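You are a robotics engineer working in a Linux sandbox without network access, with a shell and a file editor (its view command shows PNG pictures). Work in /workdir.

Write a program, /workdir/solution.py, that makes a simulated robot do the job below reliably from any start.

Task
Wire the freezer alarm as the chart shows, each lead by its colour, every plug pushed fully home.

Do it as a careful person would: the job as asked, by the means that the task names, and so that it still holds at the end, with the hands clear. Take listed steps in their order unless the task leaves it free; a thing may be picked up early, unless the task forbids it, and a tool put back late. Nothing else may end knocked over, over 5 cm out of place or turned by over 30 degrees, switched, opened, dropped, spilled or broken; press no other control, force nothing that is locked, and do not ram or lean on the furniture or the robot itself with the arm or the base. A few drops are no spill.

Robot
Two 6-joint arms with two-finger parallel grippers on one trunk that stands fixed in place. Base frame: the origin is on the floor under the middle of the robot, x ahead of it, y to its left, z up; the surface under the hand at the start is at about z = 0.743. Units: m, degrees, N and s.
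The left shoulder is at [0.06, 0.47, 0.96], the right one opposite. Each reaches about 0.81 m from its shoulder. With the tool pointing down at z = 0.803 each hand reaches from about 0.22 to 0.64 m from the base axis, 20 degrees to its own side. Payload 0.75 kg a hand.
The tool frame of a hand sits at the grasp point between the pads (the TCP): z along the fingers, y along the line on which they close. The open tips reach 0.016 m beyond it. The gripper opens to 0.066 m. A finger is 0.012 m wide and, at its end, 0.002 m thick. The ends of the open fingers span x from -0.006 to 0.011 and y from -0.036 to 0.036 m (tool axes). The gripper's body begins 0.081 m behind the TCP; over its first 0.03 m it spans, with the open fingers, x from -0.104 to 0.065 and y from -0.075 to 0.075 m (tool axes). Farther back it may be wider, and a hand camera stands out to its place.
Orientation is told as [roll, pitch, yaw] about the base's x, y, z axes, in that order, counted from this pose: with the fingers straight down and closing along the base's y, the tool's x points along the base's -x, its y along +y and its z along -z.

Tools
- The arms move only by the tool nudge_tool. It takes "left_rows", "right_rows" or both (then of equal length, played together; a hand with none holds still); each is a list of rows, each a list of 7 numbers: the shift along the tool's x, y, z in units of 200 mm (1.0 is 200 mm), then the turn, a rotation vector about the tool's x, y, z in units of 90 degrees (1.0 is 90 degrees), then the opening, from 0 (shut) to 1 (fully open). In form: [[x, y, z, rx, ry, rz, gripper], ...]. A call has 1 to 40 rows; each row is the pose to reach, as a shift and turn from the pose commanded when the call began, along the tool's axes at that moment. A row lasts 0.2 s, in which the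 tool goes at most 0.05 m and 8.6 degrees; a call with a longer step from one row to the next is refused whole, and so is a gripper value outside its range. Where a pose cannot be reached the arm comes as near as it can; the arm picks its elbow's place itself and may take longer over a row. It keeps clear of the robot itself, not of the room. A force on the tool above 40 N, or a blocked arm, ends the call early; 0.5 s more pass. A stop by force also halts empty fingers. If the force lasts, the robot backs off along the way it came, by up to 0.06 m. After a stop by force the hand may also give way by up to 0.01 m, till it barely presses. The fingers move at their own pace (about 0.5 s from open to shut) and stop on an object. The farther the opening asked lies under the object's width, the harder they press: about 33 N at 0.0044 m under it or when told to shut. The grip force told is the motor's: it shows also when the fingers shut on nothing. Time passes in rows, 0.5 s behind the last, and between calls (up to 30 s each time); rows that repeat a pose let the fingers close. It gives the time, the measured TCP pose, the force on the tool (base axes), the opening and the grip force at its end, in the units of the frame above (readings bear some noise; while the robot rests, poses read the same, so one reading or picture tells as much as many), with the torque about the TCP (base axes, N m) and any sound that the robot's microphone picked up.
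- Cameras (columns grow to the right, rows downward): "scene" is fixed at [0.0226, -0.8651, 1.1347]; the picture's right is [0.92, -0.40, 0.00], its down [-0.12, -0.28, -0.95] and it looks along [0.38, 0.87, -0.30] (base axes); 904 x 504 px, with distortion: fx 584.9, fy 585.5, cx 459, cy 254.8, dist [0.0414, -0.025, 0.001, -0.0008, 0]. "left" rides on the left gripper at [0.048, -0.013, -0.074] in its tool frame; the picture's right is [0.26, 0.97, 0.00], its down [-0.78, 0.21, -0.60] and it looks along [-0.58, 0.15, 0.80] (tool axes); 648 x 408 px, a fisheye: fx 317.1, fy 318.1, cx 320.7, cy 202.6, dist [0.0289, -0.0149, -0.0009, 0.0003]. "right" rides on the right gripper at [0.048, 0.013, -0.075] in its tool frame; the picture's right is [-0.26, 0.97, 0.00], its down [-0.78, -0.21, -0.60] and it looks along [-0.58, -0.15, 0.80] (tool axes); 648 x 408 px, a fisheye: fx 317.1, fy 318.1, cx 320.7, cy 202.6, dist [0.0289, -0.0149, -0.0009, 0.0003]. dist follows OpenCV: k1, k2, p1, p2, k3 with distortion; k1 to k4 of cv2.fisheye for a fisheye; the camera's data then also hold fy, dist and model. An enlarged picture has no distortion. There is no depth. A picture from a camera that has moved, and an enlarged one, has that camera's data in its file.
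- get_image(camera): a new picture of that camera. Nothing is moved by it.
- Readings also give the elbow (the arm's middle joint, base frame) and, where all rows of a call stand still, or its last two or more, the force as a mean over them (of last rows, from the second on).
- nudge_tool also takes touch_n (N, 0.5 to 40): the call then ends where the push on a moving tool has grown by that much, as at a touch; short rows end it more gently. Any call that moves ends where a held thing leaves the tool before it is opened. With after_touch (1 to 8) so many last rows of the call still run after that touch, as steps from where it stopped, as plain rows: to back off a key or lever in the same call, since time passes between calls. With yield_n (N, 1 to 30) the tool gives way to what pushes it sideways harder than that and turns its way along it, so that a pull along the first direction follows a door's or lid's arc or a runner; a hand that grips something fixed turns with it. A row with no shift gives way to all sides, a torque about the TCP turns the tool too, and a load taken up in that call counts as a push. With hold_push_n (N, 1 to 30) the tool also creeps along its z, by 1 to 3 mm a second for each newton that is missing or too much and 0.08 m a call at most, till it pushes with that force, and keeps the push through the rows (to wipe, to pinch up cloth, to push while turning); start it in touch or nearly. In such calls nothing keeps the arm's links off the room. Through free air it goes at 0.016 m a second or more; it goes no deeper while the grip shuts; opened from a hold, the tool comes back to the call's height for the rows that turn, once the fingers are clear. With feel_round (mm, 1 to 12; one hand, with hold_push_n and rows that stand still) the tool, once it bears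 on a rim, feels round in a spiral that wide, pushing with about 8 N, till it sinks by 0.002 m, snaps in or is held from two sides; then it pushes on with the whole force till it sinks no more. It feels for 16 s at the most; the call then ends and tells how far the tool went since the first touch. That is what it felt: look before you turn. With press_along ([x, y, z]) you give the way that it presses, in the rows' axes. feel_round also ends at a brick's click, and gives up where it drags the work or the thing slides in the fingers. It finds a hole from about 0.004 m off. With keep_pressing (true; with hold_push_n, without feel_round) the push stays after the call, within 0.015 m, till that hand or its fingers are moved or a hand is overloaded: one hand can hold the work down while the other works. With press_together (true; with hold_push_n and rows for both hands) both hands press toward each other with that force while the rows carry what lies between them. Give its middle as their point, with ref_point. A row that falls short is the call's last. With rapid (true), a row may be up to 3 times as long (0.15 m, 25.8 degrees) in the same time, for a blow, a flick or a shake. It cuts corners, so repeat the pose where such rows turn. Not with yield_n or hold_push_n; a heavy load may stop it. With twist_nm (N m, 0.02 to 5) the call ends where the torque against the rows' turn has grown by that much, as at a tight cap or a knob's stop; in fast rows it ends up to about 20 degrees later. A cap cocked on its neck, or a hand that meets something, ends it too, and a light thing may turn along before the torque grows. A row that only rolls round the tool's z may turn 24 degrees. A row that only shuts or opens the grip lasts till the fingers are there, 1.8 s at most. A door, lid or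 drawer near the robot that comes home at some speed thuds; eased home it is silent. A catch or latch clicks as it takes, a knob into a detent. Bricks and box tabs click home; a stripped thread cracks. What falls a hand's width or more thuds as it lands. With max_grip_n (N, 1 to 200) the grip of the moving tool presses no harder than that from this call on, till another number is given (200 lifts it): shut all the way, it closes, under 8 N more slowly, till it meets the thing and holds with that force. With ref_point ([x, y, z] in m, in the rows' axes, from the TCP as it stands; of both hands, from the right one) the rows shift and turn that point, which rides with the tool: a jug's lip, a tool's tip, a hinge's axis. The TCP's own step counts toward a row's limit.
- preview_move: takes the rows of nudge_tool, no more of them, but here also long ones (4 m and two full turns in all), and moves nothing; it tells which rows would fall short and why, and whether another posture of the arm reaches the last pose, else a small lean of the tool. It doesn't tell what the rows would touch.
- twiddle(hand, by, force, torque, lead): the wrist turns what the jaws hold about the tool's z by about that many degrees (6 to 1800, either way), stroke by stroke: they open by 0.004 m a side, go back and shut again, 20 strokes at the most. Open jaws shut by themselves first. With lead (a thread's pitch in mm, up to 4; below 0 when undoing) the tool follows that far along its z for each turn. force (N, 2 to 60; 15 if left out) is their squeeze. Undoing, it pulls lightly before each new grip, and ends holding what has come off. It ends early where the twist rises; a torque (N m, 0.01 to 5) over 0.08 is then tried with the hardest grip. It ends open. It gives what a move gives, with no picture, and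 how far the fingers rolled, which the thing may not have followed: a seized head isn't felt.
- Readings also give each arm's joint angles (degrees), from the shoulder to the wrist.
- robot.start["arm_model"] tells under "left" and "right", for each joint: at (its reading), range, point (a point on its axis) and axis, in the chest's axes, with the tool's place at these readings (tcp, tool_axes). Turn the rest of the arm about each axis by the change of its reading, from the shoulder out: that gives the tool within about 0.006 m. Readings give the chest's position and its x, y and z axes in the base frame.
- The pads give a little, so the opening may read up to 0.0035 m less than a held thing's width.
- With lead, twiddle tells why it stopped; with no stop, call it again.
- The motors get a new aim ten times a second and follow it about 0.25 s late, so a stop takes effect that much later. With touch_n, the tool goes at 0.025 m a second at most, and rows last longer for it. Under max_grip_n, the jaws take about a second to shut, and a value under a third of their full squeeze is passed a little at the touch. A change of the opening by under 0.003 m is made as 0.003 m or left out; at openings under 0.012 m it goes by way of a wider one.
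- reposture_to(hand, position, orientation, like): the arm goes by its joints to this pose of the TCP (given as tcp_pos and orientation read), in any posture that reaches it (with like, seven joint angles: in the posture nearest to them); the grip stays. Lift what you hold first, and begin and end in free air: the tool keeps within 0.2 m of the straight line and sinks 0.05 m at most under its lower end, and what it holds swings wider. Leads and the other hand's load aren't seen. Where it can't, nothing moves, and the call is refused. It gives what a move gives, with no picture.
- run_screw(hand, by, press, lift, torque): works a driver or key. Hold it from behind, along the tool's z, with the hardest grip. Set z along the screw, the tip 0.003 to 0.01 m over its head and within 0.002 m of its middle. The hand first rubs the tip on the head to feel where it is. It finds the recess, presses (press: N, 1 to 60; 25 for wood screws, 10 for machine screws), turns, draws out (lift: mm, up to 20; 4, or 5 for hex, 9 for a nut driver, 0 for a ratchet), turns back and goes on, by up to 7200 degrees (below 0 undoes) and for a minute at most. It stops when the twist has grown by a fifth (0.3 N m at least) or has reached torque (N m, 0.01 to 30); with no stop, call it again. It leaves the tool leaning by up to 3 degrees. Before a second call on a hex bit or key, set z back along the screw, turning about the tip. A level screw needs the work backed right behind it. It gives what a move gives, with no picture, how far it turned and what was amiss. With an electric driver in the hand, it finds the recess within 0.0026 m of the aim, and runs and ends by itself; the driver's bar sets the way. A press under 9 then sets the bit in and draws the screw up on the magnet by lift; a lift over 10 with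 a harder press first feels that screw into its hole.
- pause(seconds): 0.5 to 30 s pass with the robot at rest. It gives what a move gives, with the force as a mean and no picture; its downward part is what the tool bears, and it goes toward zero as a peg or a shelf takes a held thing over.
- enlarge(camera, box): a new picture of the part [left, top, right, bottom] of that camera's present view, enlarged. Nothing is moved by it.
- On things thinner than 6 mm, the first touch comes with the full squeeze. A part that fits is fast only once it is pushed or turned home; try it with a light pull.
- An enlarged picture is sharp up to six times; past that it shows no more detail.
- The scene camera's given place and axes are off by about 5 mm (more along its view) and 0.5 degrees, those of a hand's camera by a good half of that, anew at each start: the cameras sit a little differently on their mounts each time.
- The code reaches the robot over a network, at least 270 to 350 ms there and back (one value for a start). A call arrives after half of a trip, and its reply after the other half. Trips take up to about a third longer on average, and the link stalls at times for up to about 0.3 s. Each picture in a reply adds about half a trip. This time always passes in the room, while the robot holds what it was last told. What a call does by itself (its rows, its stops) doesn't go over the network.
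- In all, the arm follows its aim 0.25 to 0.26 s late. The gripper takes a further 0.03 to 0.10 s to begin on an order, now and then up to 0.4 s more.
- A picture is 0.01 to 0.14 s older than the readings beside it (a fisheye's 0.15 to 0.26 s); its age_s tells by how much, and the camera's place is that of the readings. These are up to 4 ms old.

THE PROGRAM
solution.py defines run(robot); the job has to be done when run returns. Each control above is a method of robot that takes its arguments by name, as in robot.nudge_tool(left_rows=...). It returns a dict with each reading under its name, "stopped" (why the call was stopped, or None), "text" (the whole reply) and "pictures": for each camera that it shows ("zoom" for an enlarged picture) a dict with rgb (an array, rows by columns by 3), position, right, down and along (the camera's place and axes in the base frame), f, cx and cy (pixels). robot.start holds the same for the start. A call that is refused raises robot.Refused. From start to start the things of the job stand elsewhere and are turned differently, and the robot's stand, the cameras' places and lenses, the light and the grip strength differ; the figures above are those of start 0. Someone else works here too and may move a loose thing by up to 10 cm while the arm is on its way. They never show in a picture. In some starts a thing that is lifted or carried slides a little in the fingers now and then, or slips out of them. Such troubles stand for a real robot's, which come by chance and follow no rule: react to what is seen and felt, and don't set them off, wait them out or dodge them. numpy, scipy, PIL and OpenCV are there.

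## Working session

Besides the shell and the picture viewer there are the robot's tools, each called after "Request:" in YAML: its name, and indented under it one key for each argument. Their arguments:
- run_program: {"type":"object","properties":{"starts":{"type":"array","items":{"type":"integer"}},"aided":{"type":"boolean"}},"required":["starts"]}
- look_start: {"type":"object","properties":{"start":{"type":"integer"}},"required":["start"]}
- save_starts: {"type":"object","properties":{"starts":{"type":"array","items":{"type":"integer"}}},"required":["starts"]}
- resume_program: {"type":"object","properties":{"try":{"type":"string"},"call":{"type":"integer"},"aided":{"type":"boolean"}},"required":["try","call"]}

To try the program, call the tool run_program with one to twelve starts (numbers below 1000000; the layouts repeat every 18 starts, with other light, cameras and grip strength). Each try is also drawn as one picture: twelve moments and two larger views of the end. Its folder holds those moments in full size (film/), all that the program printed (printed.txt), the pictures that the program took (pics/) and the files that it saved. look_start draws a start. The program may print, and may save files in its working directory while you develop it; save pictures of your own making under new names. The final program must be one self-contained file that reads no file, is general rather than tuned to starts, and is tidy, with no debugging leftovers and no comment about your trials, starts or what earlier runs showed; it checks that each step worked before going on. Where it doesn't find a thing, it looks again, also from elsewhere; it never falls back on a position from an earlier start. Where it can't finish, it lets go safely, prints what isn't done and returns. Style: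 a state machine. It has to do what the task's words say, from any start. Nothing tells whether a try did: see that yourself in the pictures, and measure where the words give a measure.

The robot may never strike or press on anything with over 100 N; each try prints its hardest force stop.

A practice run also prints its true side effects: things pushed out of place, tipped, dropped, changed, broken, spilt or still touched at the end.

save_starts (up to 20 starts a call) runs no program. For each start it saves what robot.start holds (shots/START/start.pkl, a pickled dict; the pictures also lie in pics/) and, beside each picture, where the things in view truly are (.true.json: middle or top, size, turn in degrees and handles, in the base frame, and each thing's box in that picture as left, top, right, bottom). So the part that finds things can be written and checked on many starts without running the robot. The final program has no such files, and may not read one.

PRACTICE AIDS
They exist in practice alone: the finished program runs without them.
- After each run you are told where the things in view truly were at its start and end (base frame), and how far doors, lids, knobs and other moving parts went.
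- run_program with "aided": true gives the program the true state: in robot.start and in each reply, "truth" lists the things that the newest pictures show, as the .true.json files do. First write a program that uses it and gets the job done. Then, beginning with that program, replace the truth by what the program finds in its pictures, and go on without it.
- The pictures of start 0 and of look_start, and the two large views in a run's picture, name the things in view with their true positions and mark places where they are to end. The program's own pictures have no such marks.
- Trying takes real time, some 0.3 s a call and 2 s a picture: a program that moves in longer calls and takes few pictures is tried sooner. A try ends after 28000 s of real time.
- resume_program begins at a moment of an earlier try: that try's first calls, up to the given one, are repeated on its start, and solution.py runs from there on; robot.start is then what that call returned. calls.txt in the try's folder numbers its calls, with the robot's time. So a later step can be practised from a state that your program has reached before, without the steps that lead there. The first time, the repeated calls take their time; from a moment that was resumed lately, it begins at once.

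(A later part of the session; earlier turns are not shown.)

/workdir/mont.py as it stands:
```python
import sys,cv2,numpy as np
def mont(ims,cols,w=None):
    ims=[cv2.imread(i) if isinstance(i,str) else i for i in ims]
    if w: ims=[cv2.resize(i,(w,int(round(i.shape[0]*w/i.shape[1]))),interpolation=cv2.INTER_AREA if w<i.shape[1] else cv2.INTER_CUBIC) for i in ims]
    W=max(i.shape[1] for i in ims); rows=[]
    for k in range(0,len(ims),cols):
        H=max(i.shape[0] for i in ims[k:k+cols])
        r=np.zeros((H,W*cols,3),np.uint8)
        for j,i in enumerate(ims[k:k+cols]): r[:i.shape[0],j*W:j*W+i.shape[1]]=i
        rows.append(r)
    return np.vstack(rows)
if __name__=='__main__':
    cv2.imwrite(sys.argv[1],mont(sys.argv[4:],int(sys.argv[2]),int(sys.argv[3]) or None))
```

Request:
run_program:
  starts: [1012,1013,1014,1015,1016,1017]

```text
start 1012: the program ran to its end; ended at 1360 s after 831 calls; force stops 0; side effects: none; picture: runs/046_start1012/film.png
truly, at the start (base frame, m): green lead middle [0.282, -0.104, 0.746]; green plug middle [0.333, 0.144, 0.75], turned -11.0 degrees; green plug middle [0.232, -0.354, 0.75], turned 169.0 degrees; yellow lead middle [0.416, 0.17, 0.746]; yellow plug middle [0.444, 0.382, 0.75], turned -8.0 degrees; yellow plug middle [0.387, -0.042, 0.75], turned 172.0 degrees; purple lead middle [0.382, 0.036, 0.746]; purple plug middle [0.382, 0.289, 0.75], turned 0.0 degrees; purple plug middle [0.379, -0.218, 0.75], turned 178.0 degrees; orange lead middle [0.341, 0.115, 0.746]; orange plug middle [0.38, 0.416, 0.75], turned -7.0 degrees; orange plug middle [0.302, -0.187, 0.75], turned 173.0 degrees; red lead middle [0.352, -0.133, 0.746]; red plug middle [0.395, 0.114, 0.75], turned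 -13.0 degrees; red plug middle [0.311, -0.382, 0.75], turned 170.0 degrees
truly, at the end (base frame, m): green lead middle [0.4, -0.015, 0.763]; green plug middle [0.541, 0.082, 0.788], turned -104.0 degrees; green plug middle [0.478, -0.181, 0.788], turned -103.0 degrees; yellow lead middle [0.447, 0.141, 0.766]; yellow plug middle [0.571, 0.208, 0.788], turned -103.0 degrees; yellow plug middle [0.53, 0.038, 0.788], turned -103.0 degrees; purple lead middle [0.385, -0.118, 0.764]; purple plug middle [0.52, -0.006, 0.788], turned -103.0 degrees; purple plug middle [0.455, -0.278, 0.788], turned -104.0 degrees; orange lead middle [0.448, 0.189, 0.762]; orange plug middle [0.603, 0.344, 0.788], turned -103.0 degrees; orange plug middle [0.509, -0.049, 0.788], turned -104.0 degrees; red lead middle [0.362, -0.199, 0.764]; red plug middle [0.497, -0.093, 0.788], turned -104.0 degrees; red plug middle [0.429, -0.375, 0.788], turned -103.0 degrees
The red lead joins the alarm's DC IN and the BATTERY box
The orange lead joins the LAMP box and the alarm's LAMP
The yellow lead joins the WHITE FREEZER box and the alarm's B
The green lead joins the alarm's A and the BLACK FREEZER box
The purple lead joins the alarm's BELL and the BELL box
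grasp: another lead lies across the yellow plug
grasp: another lead lies across the yellow plug
grasp: the yellow plug sits badly in the fingers
pull: the left arm was stopped in row 5 (left hand): the held thing left the tool; the commanded pose is now the measured one
All plugs are home.

start 1013: the program ran to its end; ended at 1055 s after 697 calls; force stops 0; side effects: none; picture: runs/046_start1013/film.png
truly, at the start (base frame, m): green lead middle [0.344, -0.165, 0.736]; green plug middle [0.33, 0.089, 0.74], turned 3.0 degrees; green plug middle [0.362, -0.418, 0.74], turned -176.0 degrees; yellow lead middle [0.451, 0.107, 0.736]; yellow plug middle [0.472, 0.319, 0.74], turned -6.0 degrees; yellow plug middle [0.43, -0.106, 0.74], turned 174.0 degrees; purple lead middle [0.481, -0.073, 0.736]; purple plug middle [0.488, 0.181, 0.74], turned -1.0 degrees; purple plug middle [0.477, -0.327, 0.74], turned 179.0 degrees; orange lead middle [0.316, -0.022, 0.736]; orange plug middle [0.323, 0.282, 0.74], turned -1.0 degrees; orange plug middle [0.31, -0.326, 0.74], turned 179.0 degrees; red lead middle [0.423, -0.143, 0.736]; red plug middle [0.412, 0.108, 0.74], turned 3.0 degrees; red plug middle [0.434, -0.395, 0.74], turned -177.0 degrees
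truly, at the end (base frame, m): green lead middle [0.416, -0.046, 0.754]; green plug middle [0.536, 0.089, 0.778], turned -91.0 degrees; green plug middle [0.53, -0.18, 0.779], turned -91.0 degrees; yellow lead middle [0.445, 0.115, 0.753]; yellow plug middle [0.539, 0.219, 0.778], turned -91.0 degrees; yellow plug middle [0.535, 0.044, 0.779], turned -91.0 degrees; purple lead middle [0.433, -0.112, 0.753]; purple plug middle [0.534, 0.0, 0.778], turned -92.0 degrees; purple plug middle [0.527, -0.28, 0.779], turned -91.0 degrees; orange lead middle [0.467, 0.178, 0.76]; orange plug middle [0.543, 0.359, 0.779], turned -91.0 degrees; orange plug middle [0.533, -0.045, 0.779], turned 88.0 degrees; red lead middle [0.416, -0.232, 0.752]; red plug middle [0.53, -0.09, 0.779], turned -91.0 degrees; red plug middle [0.523, -0.38, 0.779], turned -91.0 degrees
The red lead joins the alarm's DC IN and the BATTERY box
The orange lead joins the LAMP box and the alarm's LAMP
The yellow lead joins the WHITE FREEZER box and the alarm's B
The green lead joins the alarm's A and the BLACK FREEZER box
The purple lead joins the alarm's BELL and the BELL box
grasp: the yellow plug sits badly in the fingers
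All plugs are home.

start 1014: the program ran to its end; ended at 1091 s after 695 calls; force stops 0; side effects: none; picture: runs/046_start1014/film.png
truly, at the start (base frame, m): green lead middle [0.452, 0.012, 0.749]; green plug middle [0.449, 0.264, 0.753], turned -1.0 degrees; green plug middle [0.466, -0.239, 0.753], turned 177.0 degrees; yellow lead middle [0.381, 0.135, 0.749]; yellow plug middle [0.385, 0.349, 0.753], turned -6.0 degrees; yellow plug middle [0.388, -0.078, 0.753], turned -178.0 degrees; purple lead middle [0.427, -0.152, 0.751]; purple plug middle [0.497, 0.088, 0.753], turned -26.0 degrees; purple plug middle [0.386, -0.403, 0.753], turned 167.0 degrees; orange lead middle [0.325, 0.169, 0.749]; orange plug middle [0.396, 0.465, 0.753], turned -15.0 degrees; orange plug middle [0.254, -0.126, 0.753], turned 166.0 degrees; red lead middle [0.337, -0.046, 0.75]; red plug middle [0.274, 0.193, 0.753], turned 32.0 degrees; red plug middle [0.354, -0.297, 0.753], turned -178.0 degrees
truly, at the end (base frame, m): green lead middle [0.397, -0.042, 0.765]; green plug middle [0.519, 0.084, 0.791], turned -93.0 degrees; green plug middle [0.505, -0.185, 0.791], turned -93.0 degrees; yellow lead middle [0.419, 0.117, 0.768]; yellow plug middle [0.526, 0.214, 0.791], turned -93.0 degrees; yellow plug middle [0.517, 0.039, 0.791], turned -93.0 degrees; purple lead middle [0.421, -0.097, 0.774]; purple plug middle [0.514, -0.006, 0.791], turned -93.0 degrees; purple plug middle [0.499, -0.285, 0.791], turned -92.0 degrees; orange lead middle [0.403, 0.159, 0.766]; orange plug middle [0.533, 0.354, 0.791], turned -93.0 degrees; orange plug middle [0.512, -0.05, 0.791], turned -93.0 degrees; red lead middle [0.389, -0.233, 0.766];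 red plug middle [0.507, -0.095, 0.791], turned -93.0 degrees; red plug middle [0.492, -0.385, 0.791], turned -94.0 degrees
The red lead joins the alarm's DC IN and the BATTERY box
The orange lead joins the LAMP box and the alarm's LAMP
The yellow lead joins the WHITE FREEZER box and the alarm's B
The green lead joins the alarm's A and the BLACK FREEZER box
The purple lead joins the alarm's BELL and the BELL box
align: the plug has slid in the fingers
All plugs are home.

start 1015: the program ran to its end; ended at 1074 s after 692 calls; force stops 0; side effects: none; picture: runs/046_start1015/film.png
truly, at the start (base frame, m): green lead middle [0.386, -0.176, 0.735]; green plug middle [0.403, 0.078, 0.738], turned -4.0 degrees; green plug middle [0.371, -0.429, 0.738], turned 176.0 degrees; yellow lead middle [0.416, 0.108, 0.735]; yellow plug middle [0.432, 0.322, 0.738], turned -4.0 degrees; yellow plug middle [0.401, -0.105, 0.738], turned 176.0 degrees; purple lead middle [0.439, -0.056, 0.735]; purple plug middle [0.491, 0.192, 0.738], turned -12.0 degrees; purple plug middle [0.389, -0.305, 0.738], turned 168.0 degrees; orange lead middle [0.371, 0.173, 0.735]; orange plug middle [0.429, 0.467, 0.738], turned -12.0 degrees; orange plug middle [0.292, -0.118, 0.738], turned 171.0 degrees; red lead middle [0.369, 0.003, 0.736]; red plug middle [0.335, 0.245, 0.738], turned 26.0 degrees; red plug middle [0.355, -0.247, 0.738], turned -178.0 degrees
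truly, at the end (base frame, m): green lead middle [0.397, -0.072, 0.753]; green plug middle [0.53, 0.044, 0.777], turned -98.0 degrees; green plug middle [0.496, -0.224, 0.777], turned -96.0 degrees; yellow lead middle [0.434, 0.083, 0.754]; yellow plug middle [0.547, 0.173, 0.777], turned -97.0 degrees; yellow plug middle [0.525, -0.001, 0.777], turned -97.0 degrees; purple lead middle [0.413, -0.136, 0.756]; purple plug middle [0.519, -0.045, 0.777], turned -98.0 degrees; purple plug middle [0.483, -0.323, 0.777], turned -97.0 degrees; orange lead middle [0.419, 0.127, 0.754]; orange plug middle [0.564, 0.312, 0.777], turned 83.0 degrees; orange plug middle [0.513, -0.09, 0.777], turned 83.0 degrees; red lead middle [0.377, -0.265, 0.752]; red plug middle [0.505, -0.134, 0.777], turned -97.0 degrees; red plug middle [0.468, -0.422, 0.777], turned -97.0 degrees
The red lead joins the alarm's DC IN and the BATTERY box
The orange lead joins the LAMP box and the alarm's LAMP
The yellow lead joins the WHITE FREEZER box and the alarm's B
The green lead joins the alarm's A and the BLACK FREEZER box
The purple lead joins the alarm's BELL and the BELL box
align: the plug has slid in the fingers
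All plugs are home.

start 1016: the program ran to its end; ended at 1216 s after 766 calls; force stops 0; side effects: none; picture: runs/046_start1016/film.png
truly, at the start (base frame, m): green lead middle [0.462, 0.061, 0.749]; green plug middle [0.441, 0.314, 0.753], turned 5.0 degrees; green plug middle [0.485, -0.192, 0.753], turned -175.0 degrees; yellow lead middle [0.364, 0.133, 0.749]; yellow plug middle [0.292, 0.334, 0.753], turned 20.0 degrees; yellow plug middle [0.436, -0.069, 0.753], turned -160.0 degrees; purple lead middle [0.488, -0.021, 0.749]; purple plug middle [0.471, 0.232, 0.753], turned 4.0 degrees; purple plug middle [0.508, -0.275, 0.753], turned -176.0 degrees; orange lead middle [0.295, 0.167, 0.749]; orange plug middle [0.264, 0.469, 0.753], turned 6.0 degrees; orange plug middle [0.326, -0.136, 0.753], turned -174.0 degrees; red lead middle [0.421, -0.088, 0.749]; red plug middle [0.438, 0.163, 0.753], turned -4.0 degrees; red plug middle [0.402, -0.339, 0.753], turned 176.0 degrees
truly, at the end (base frame, m): green lead middle [0.425, 0.031, 0.765]; green plug middle [0.519, 0.172, 0.791], turned -82.0 degrees; green plug middle [0.558, -0.095, 0.791], turned -82.0 degrees; yellow lead middle [0.41, 0.191, 0.769]; yellow plug middle [0.501, 0.301, 0.791], turned -82.0 degrees; yellow plug middle [0.526, 0.128, 0.792], turned -82.0 degrees; purple lead middle [0.459, -0.09, 0.763]; purple plug middle [0.532, 0.083, 0.792], turned -82.0 degrees; purple plug middle [0.572, -0.194, 0.791], turned -82.0 degrees; orange lead middle [0.393, 0.236, 0.765]; orange plug middle [0.48, 0.44, 0.791], turned -82.0 degrees; orange plug middle [0.539, 0.039, 0.792], turned -82.0 degrees; red lead middle [0.457, -0.156, 0.765]; red plug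 middle [0.543, -0.006, 0.792], turned -82.0 degrees; red plug middle [0.584, -0.293, 0.792], turned -82.0 degrees
The red lead joins the alarm's DC IN and the BATTERY box
The orange lead joins the LAMP box and the alarm's LAMP
The yellow lead joins the WHITE FREEZER box and the alarm's B
The green lead joins the alarm's A and the BLACK FREEZER box
The purple lead joins the alarm's BELL and the BELL box
grasp: the yellow plug is not where it was expected
grasp: another lead lies across the yellow plug
All plugs are home.

start 1017: the program ran to its end; ended at 1253 s after 774 calls; force stops 0; side effects: none; picture: runs/046_start1017/film.png
truly, at the start (base frame, m): green lead middle [0.351, -0.197, 0.739]; green plug middle [0.3, 0.052, 0.742], turned 11.0 degrees; green plug middle [0.404, -0.446, 0.742], turned -168.0 degrees; yellow lead middle [0.375, 0.076, 0.739]; yellow plug middle [0.337, 0.287, 0.742], turned 10.0 degrees; yellow plug middle [0.413, -0.134, 0.742], turned -170.0 degrees; purple lead middle [0.429, 0.04, 0.739]; purple plug middle [0.408, 0.293, 0.742], turned 5.0 degrees; purple plug middle [0.453, -0.213, 0.742], turned -175.0 degrees; orange lead middle [0.323, 0.087, 0.739]; orange plug middle [0.274, 0.384, 0.742], turned 10.0 degrees; orange plug middle [0.427, -0.188, 0.742], turned -137.0 degrees; red lead middle [0.358, -0.046, 0.739]; red plug middle [0.259, 0.182, 0.742], turned 34.0 degrees; red plug middle [0.424, -0.289, 0.742], turned -163.0 degrees; wiring chart middle [0.748, -0.044, 0.917], turned -80.0 degrees
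truly, at the end (base frame, m): green lead middle [0.386, -0.026, 0.758]; green plug middle [0.481, 0.126, 0.781], turned -81.0 degrees; green plug middle [0.522, -0.141, 0.781], turned -81.0 degrees; yellow lead middle [0.376, 0.141, 0.755]; yellow plug middle [0.461, 0.254, 0.781], turned -81.0 degrees; yellow plug middle [0.488, 0.081, 0.781], turned -81.0 degrees; purple lead middle [0.421, -0.071, 0.763]; purple plug middle [0.495, 0.037, 0.781], turned -82.0 degrees; purple plug middle [0.538, -0.24, 0.781], turned -81.0 degrees; orange lead middle [0.373, 0.146, 0.755]; orange plug middle [0.44, 0.392, 0.781], turned -81.0 degrees; orange plug middle [0.502, -0.008, 0.781], turned -80.0 degrees; red lead middle [0.426, -0.214, 0.752]; red plug middle [0.506, -0.052, 0.781], turned 98.0 degrees; red plug middle [0.551, -0.339, 0.781], turned -81.0 degrees
The red lead joins the alarm's DC IN and the BATTERY box
The orange lead joins the LAMP box and the alarm's LAMP
The yellow lead joins the WHITE FREEZER box and the alarm's B
The green lead joins the alarm's A and the BLACK FREEZER box
The purple lead joins the alarm's BELL and the BELL box
grasp: the orange plug sits badly in the fingers
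align: the plug has slid in the fingers
All plugs are home.
```

```bash
cd /workdir && python3 - <<'E'
import numpy as np
# order: LAMP box, WHITE, A, B, BELL, LAMP, DC IN, BLACK, BELL box, BATTERY (true plug middles, mm)
D={1000:"476 362 483 222 491 93 493 48 496 3 499 -42 499 -87 506 -177 512 -277 515 -377",
1001:"592 290 576 151 nan nan nan nan 551 -68 546 -113 539 -157 531 -247 520 -346 506 -445",
1002:"564 197 549 57 536 -72 531 -117 526 -161 521 -206 514 -251 507 -340 496 -440 483 -539",
1003:"428 449 457 311 483 184 492 140 501 96 510 52 516 7 537 -80 557 -178 574 -277",
1004:"514 211 505 71 497 -58 494 -103 491 -148 488 -193 482 -238 479 -328 472 -427 463 -527",
1005:"532 287 532 147 532 17 532 -28 532 -73 532 -118 530 -164 532 -253 532 -353 530 -453",
1006:"592 320 574 181 558 52 552 8 546 -37 541 -82 533 -126 524 -216 511 -315 496 -414",
1007:"439 357 452 218 464 89 469 44 473 -1 477 -46 479 -91 490 -180 499 -279 506 -379",
1008:"568 340 553 201 538 72 533 27 528 -18 523 -63 515 -107 507 -197 496 -296 483 -395",
1009:"498 330 509 190 518 60 522 15 525 -29 529 -74 530 -119 539 -209 546 -309 551 -408",
1010:"558 245 559 105 560 -25 560 -70 560 -115 561 -160 558 -205 561 -295 562 -395 560 -495",
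1011:"426 361 446 222 465 94 472 49 478 5 485 -40 489 -85 504 -174 519 -273 531 -372",
1012:"603 344 571 208 541 82 530 38 520 -6 509 -49 497 -93 478 -181 455 -278 429 -375",
1013:"543 359 539 219 536 89 535 44 534 0 533 -45 530 -90 530 -180 527 -280 523 -380",
1014:"533 354 526 214 519 84 517 39 514 -6 512 -50 507 -95 505 -185 499 -285 492 -385",
1015:"564 312 547 173 530 44 525 -1 519 -45 513 -90 505 -134 496 -224 483 -323 468 -422",
1016:"480 440 501 301 519 172 526 128 532 83 539 39 543 -6 558 -95 572 -194 584 -293",
1017:"440 392 461 254 481 126 488 81 495 37 502 -8 506 -52 522 -141 538 -240 551 -339"}
# the red pin is 4 mm shorter, so that plug's middle lies 2 mm further out
model=np.array([0,0,0,0,0,0,-2,0,0,-2])+1j*np.array([360,220,90,45,0,-45,-90,-180,-280,-380])
for s,t in D.items():
    v=np.array(t.split(),float); p=v[::2]+1j*v[1::2]; k=np.isfinite(p); p=p[k]-p[k].mean(); m=model[k]-model[k].mean()
    r=(p*m.conj()).sum(); e=p*(r/abs(r)).conjugate()-m
    print(s,'depth off the line %.1f..%.1f mm, sideways %.1f'%(e.real.min(),e.real.max(),abs(e.imag).max()))
E
cmp solution.py runs/046_start1017/solution.py && echo same; python3 mont.py tmp/a.png 10 180 $(for r in 045_start1009 046_start1012 046_start1016 046_start1017; do ls runs/$r/pics/*_zoom.png | sort -V | tail -10; done)
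```

```text
1000 depth off the line -0.6..0.5 mm, sideways 0.4
1001 depth off the line -0.3..0.4 mm, sideways 0.4
1002 depth off the line -0.4..0.5 mm, sideways 0.4
1003 depth off the line -0.8..0.4 mm, sideways 0.6
1004 depth off the line -0.6..0.4 mm, sideways 0.5
1005 depth off the line -0.0..0.0 mm, sideways 0.9
1006 depth off the line -0.4..0.4 mm, sideways 0.5
1007 depth off the line -0.3..0.5 mm, sideways 0.6
1008 depth off the line -0.6..0.4 mm, sideways 0.4
1009 depth off the line -0.5..0.5 mm, sideways 0.5
1010 depth off the line -0.6..0.6 mm, sideways 0.0
1011 depth off the line -0.3..0.4 mm, sideways 0.5
1012 depth off the line -0.4..0.3 mm, sideways 0.5
1013 depth off the line -0.3..0.3 mm, sideways 0.6
1014 depth off the line -0.4..0.4 mm, sideways 0.5
1015 depth off the line -0.6..0.6 mm, sideways 0.3
1016 depth off the line -0.6..0.5 mm, sideways 0.5
1017 depth off the line -0.5..0.3 mm, sideways 0.6
same
```

View /workdir/tmp/a.png

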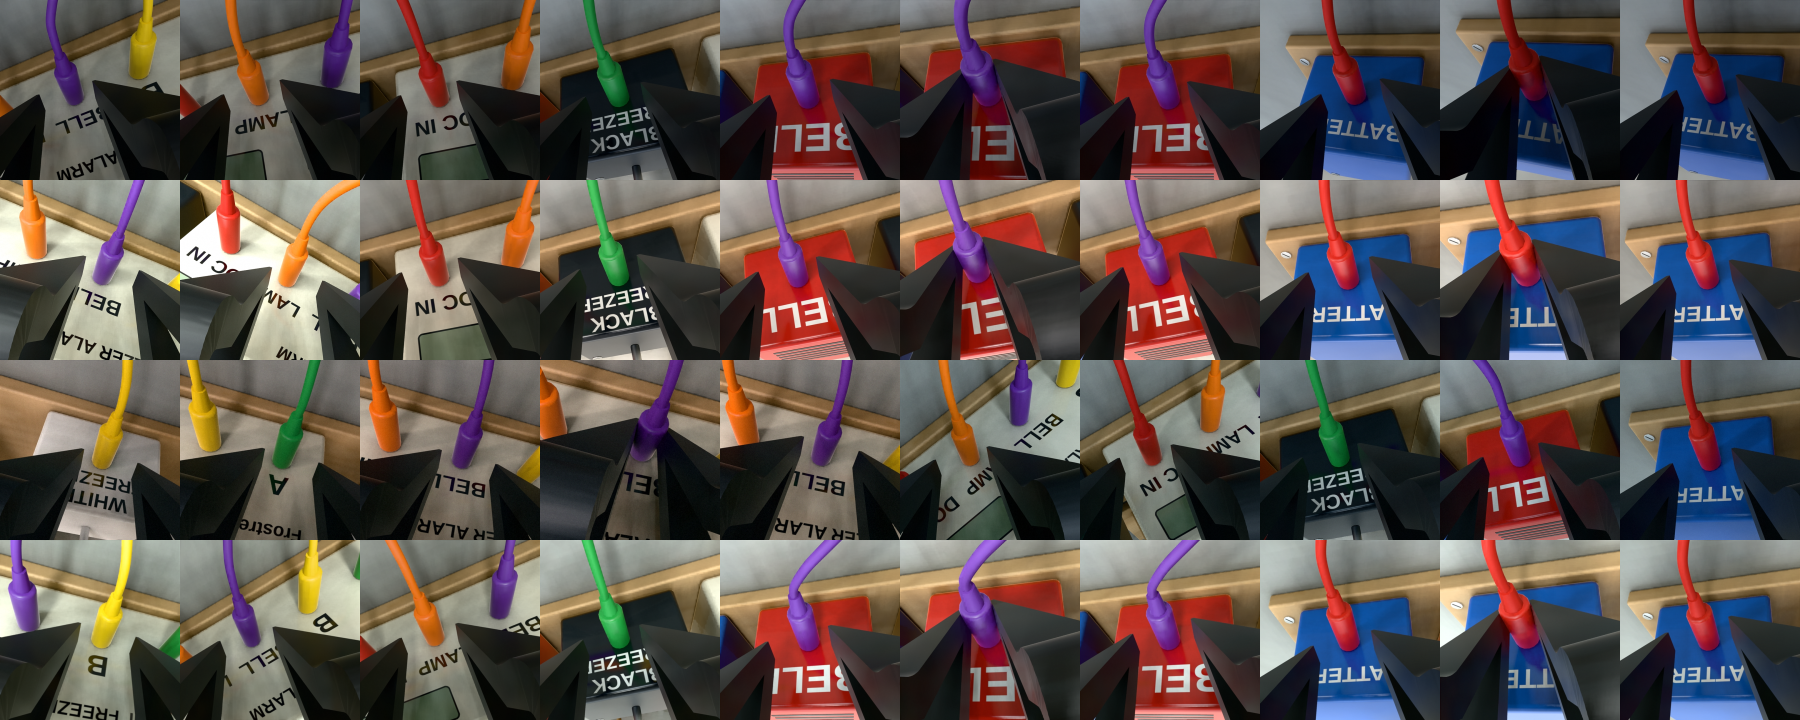

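View /workdir/runs/046_start1012/film.png

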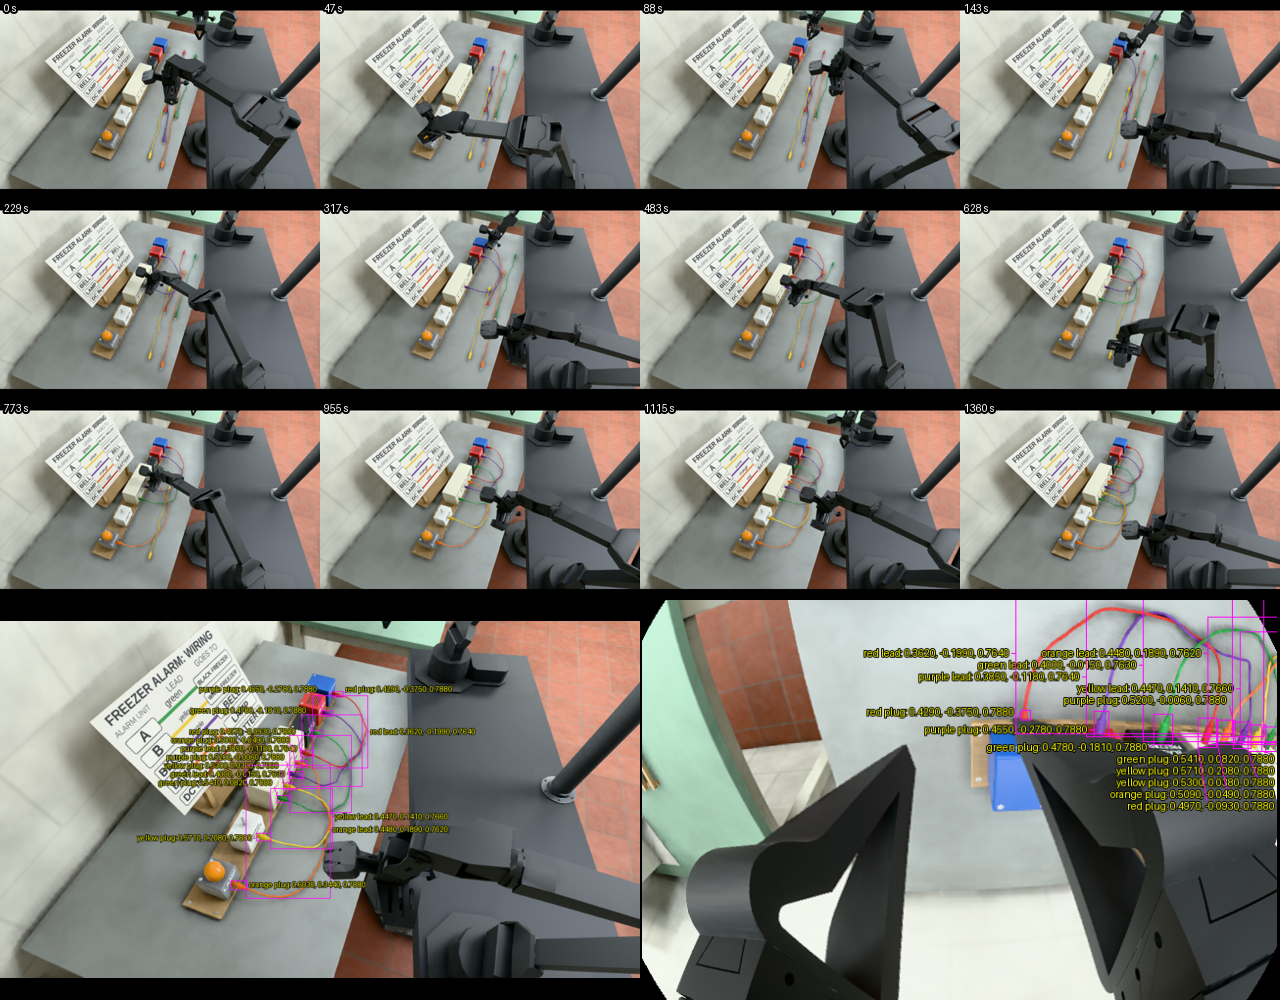

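Request:
run_program:
  starts: [150]

```text
start 150: the program ran to its end; ended at 1516 s after 815 calls; force stops 3, the hardest at 40 N; side effects: none; picture: runs/047_start150/film.png
truly, at the start (base frame, m): green lead middle [0.485, -0.036, 0.744]; green plug middle [0.661, 0.144, 0.748], turned -46.0 degrees; green plug middle [0.316, -0.224, 0.748], turned 132.0 degrees; yellow lead middle [0.521, 0.102, 0.745]; yellow plug middle [0.675, 0.25, 0.748], turned -51.0 degrees; yellow plug middle [0.375, -0.055, 0.748], turned 137.0 degrees; purple lead middle [0.35, -0.135, 0.746]; purple plug middle [0.57, -0.014, 0.748], turned -71.0 degrees; orange lead middle [0.506, 0.165, 0.744]; orange plug middle [0.765, 0.323, 0.748], turned -60.0 degrees; orange plug middle [0.246, 0.006, 0.748], turned 121.0 degrees; red lead middle [0.361, 0.005, 0.745]; red plug middle [0.483, 0.219, 0.748], turned -13.0 degrees; red plug middle [0.197, -0.185, 0.748], turned 137.0 degrees; wiring chart middle [0.641, -0.329, 0.923], turned -140.0 degrees
truly, at the end (base frame, m): green lead middle [0.432, -0.098, 0.757]; green plug middle [0.583, -0.032, 0.786], turned 41.0 degrees; green plug middle [0.382, -0.213, 0.787], turned -138.0 degrees; yellow lead middle [0.52, 0.102, 0.744]; yellow plug middle [0.674, 0.25, 0.748], turned -51.0 degrees; yellow plug middle [0.374, -0.054, 0.748], turned 138.0 degrees; purple lead middle [0.339, -0.097, 0.767]; purple plug middle [0.516, -0.093, 0.786], turned 42.0 degrees; purple plug middle [0.308, -0.28, 0.787], turned 42.0 degrees; orange lead middle [0.505, 0.168, 0.744]; orange plug middle [0.766, 0.323, 0.748], turned -60.0 degrees; orange plug middle [0.248, 0.008, 0.748], turned 127.0 degrees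; red lead middle [0.353, -0.01, 0.745]; red plug middle [0.482, 0.204, 0.748], turned -22.0 degrees; red plug middle [0.183, -0.194, 0.748], turned 135.0 degrees; wiring chart middle [0.641, -0.329, 0.923], turned -140.0 degrees
The red lead joins the alarm's DC IN and the BATTERY box
The orange lead joins the LAMP box and the alarm's LAMP
The yellow lead joins the WHITE FREEZER box and the alarm's B
The green lead joins the alarm's A and the BLACK FREEZER box
The purple lead joins the alarm's BELL and the BELL box
Neither arm can reach the LAMP box, so the orange lead is left alone.
Neither arm can reach the WHITE FREEZER box, so the yellow lead is left alone.
Neither arm can reach the BATTERY box, so the red lead is left alone.
carry: the plug cannot reach its socket as it is held
push: the right arm was stopped in row 6 (right hand): the force on the tool passed its limit at 40 N (the readings are from after the stop); the commanded pose is now the measured one
align: the plug has slid in the fingers
grasp: the purple plug is not where it was expected
grasp: the purple plug is not where it was expected
grasp: the right arm was stopped in row 1 (right hand): the force on the tool passed its limit at 40 N (the readings are from after the stop); the commanded pose is now the measured one
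push: the right arm was stopped in row 6 (right hand): the force on the tool passed its limit at 40 N (the readings are from after the stop); the commanded pose is now the measured one
Not done: no plug is home in the LAMP box, the WHITE FREEZER box, the alarm's B, the alarm's LAMP, the alarm's DC IN, the BATTERY box.
```

View /workdir/runs/047_start150/film.png

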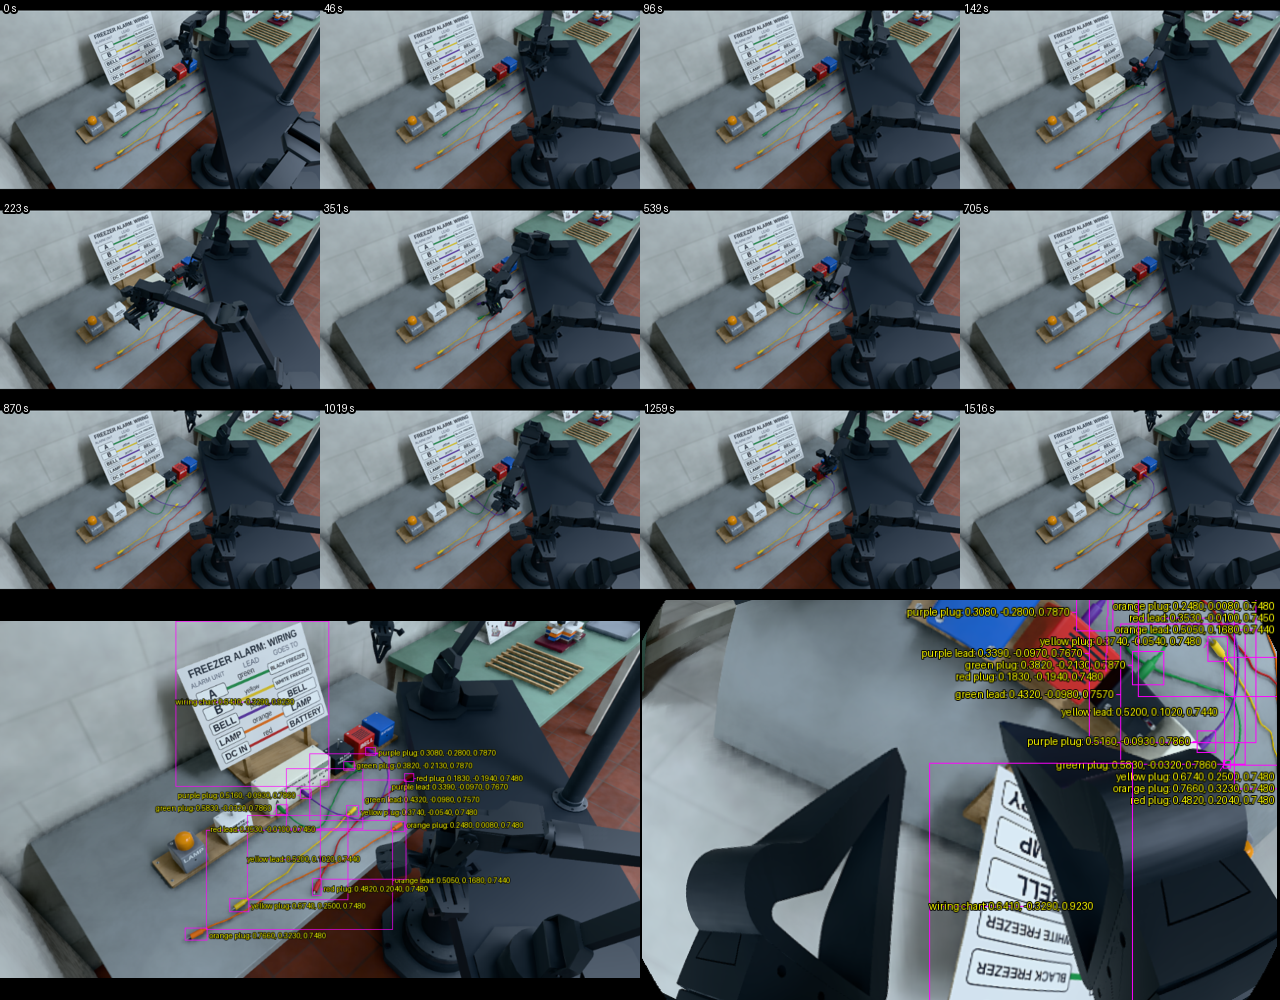

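```bash
cd /workdir && cmp solution.py runs/047_start150/solution.py && cmp solution.py runs/044_start1000/solution.py && echo same && grep -c DEV solution.py; cat runs/04[4-6]_*/printed.txt | grep -vE 'lead joins|All plugs' | sed -E 's/(red|green|yellow|purple|orange) //' | cut -c1-90 | sort | uniq -c | sort -rn; grep -lE '^[a-z_]+: ' runs/04[4-6]_*/printed.txt | wc -l
```

```text
same
0
      8 grasp: the plug sits badly in the fingers
      5 align: the plug has slid in the fingers
      4 grasp: another lead lies across the plug
      1 pull: the left arm was stopped in row 5 (left hand): the held thing left the tool; the com
      1 grasp: the plug is not where it was expected
      1 check: the plug is not where it was expected
      1 carry: the plug cannot reach its socket as it is held
14
```

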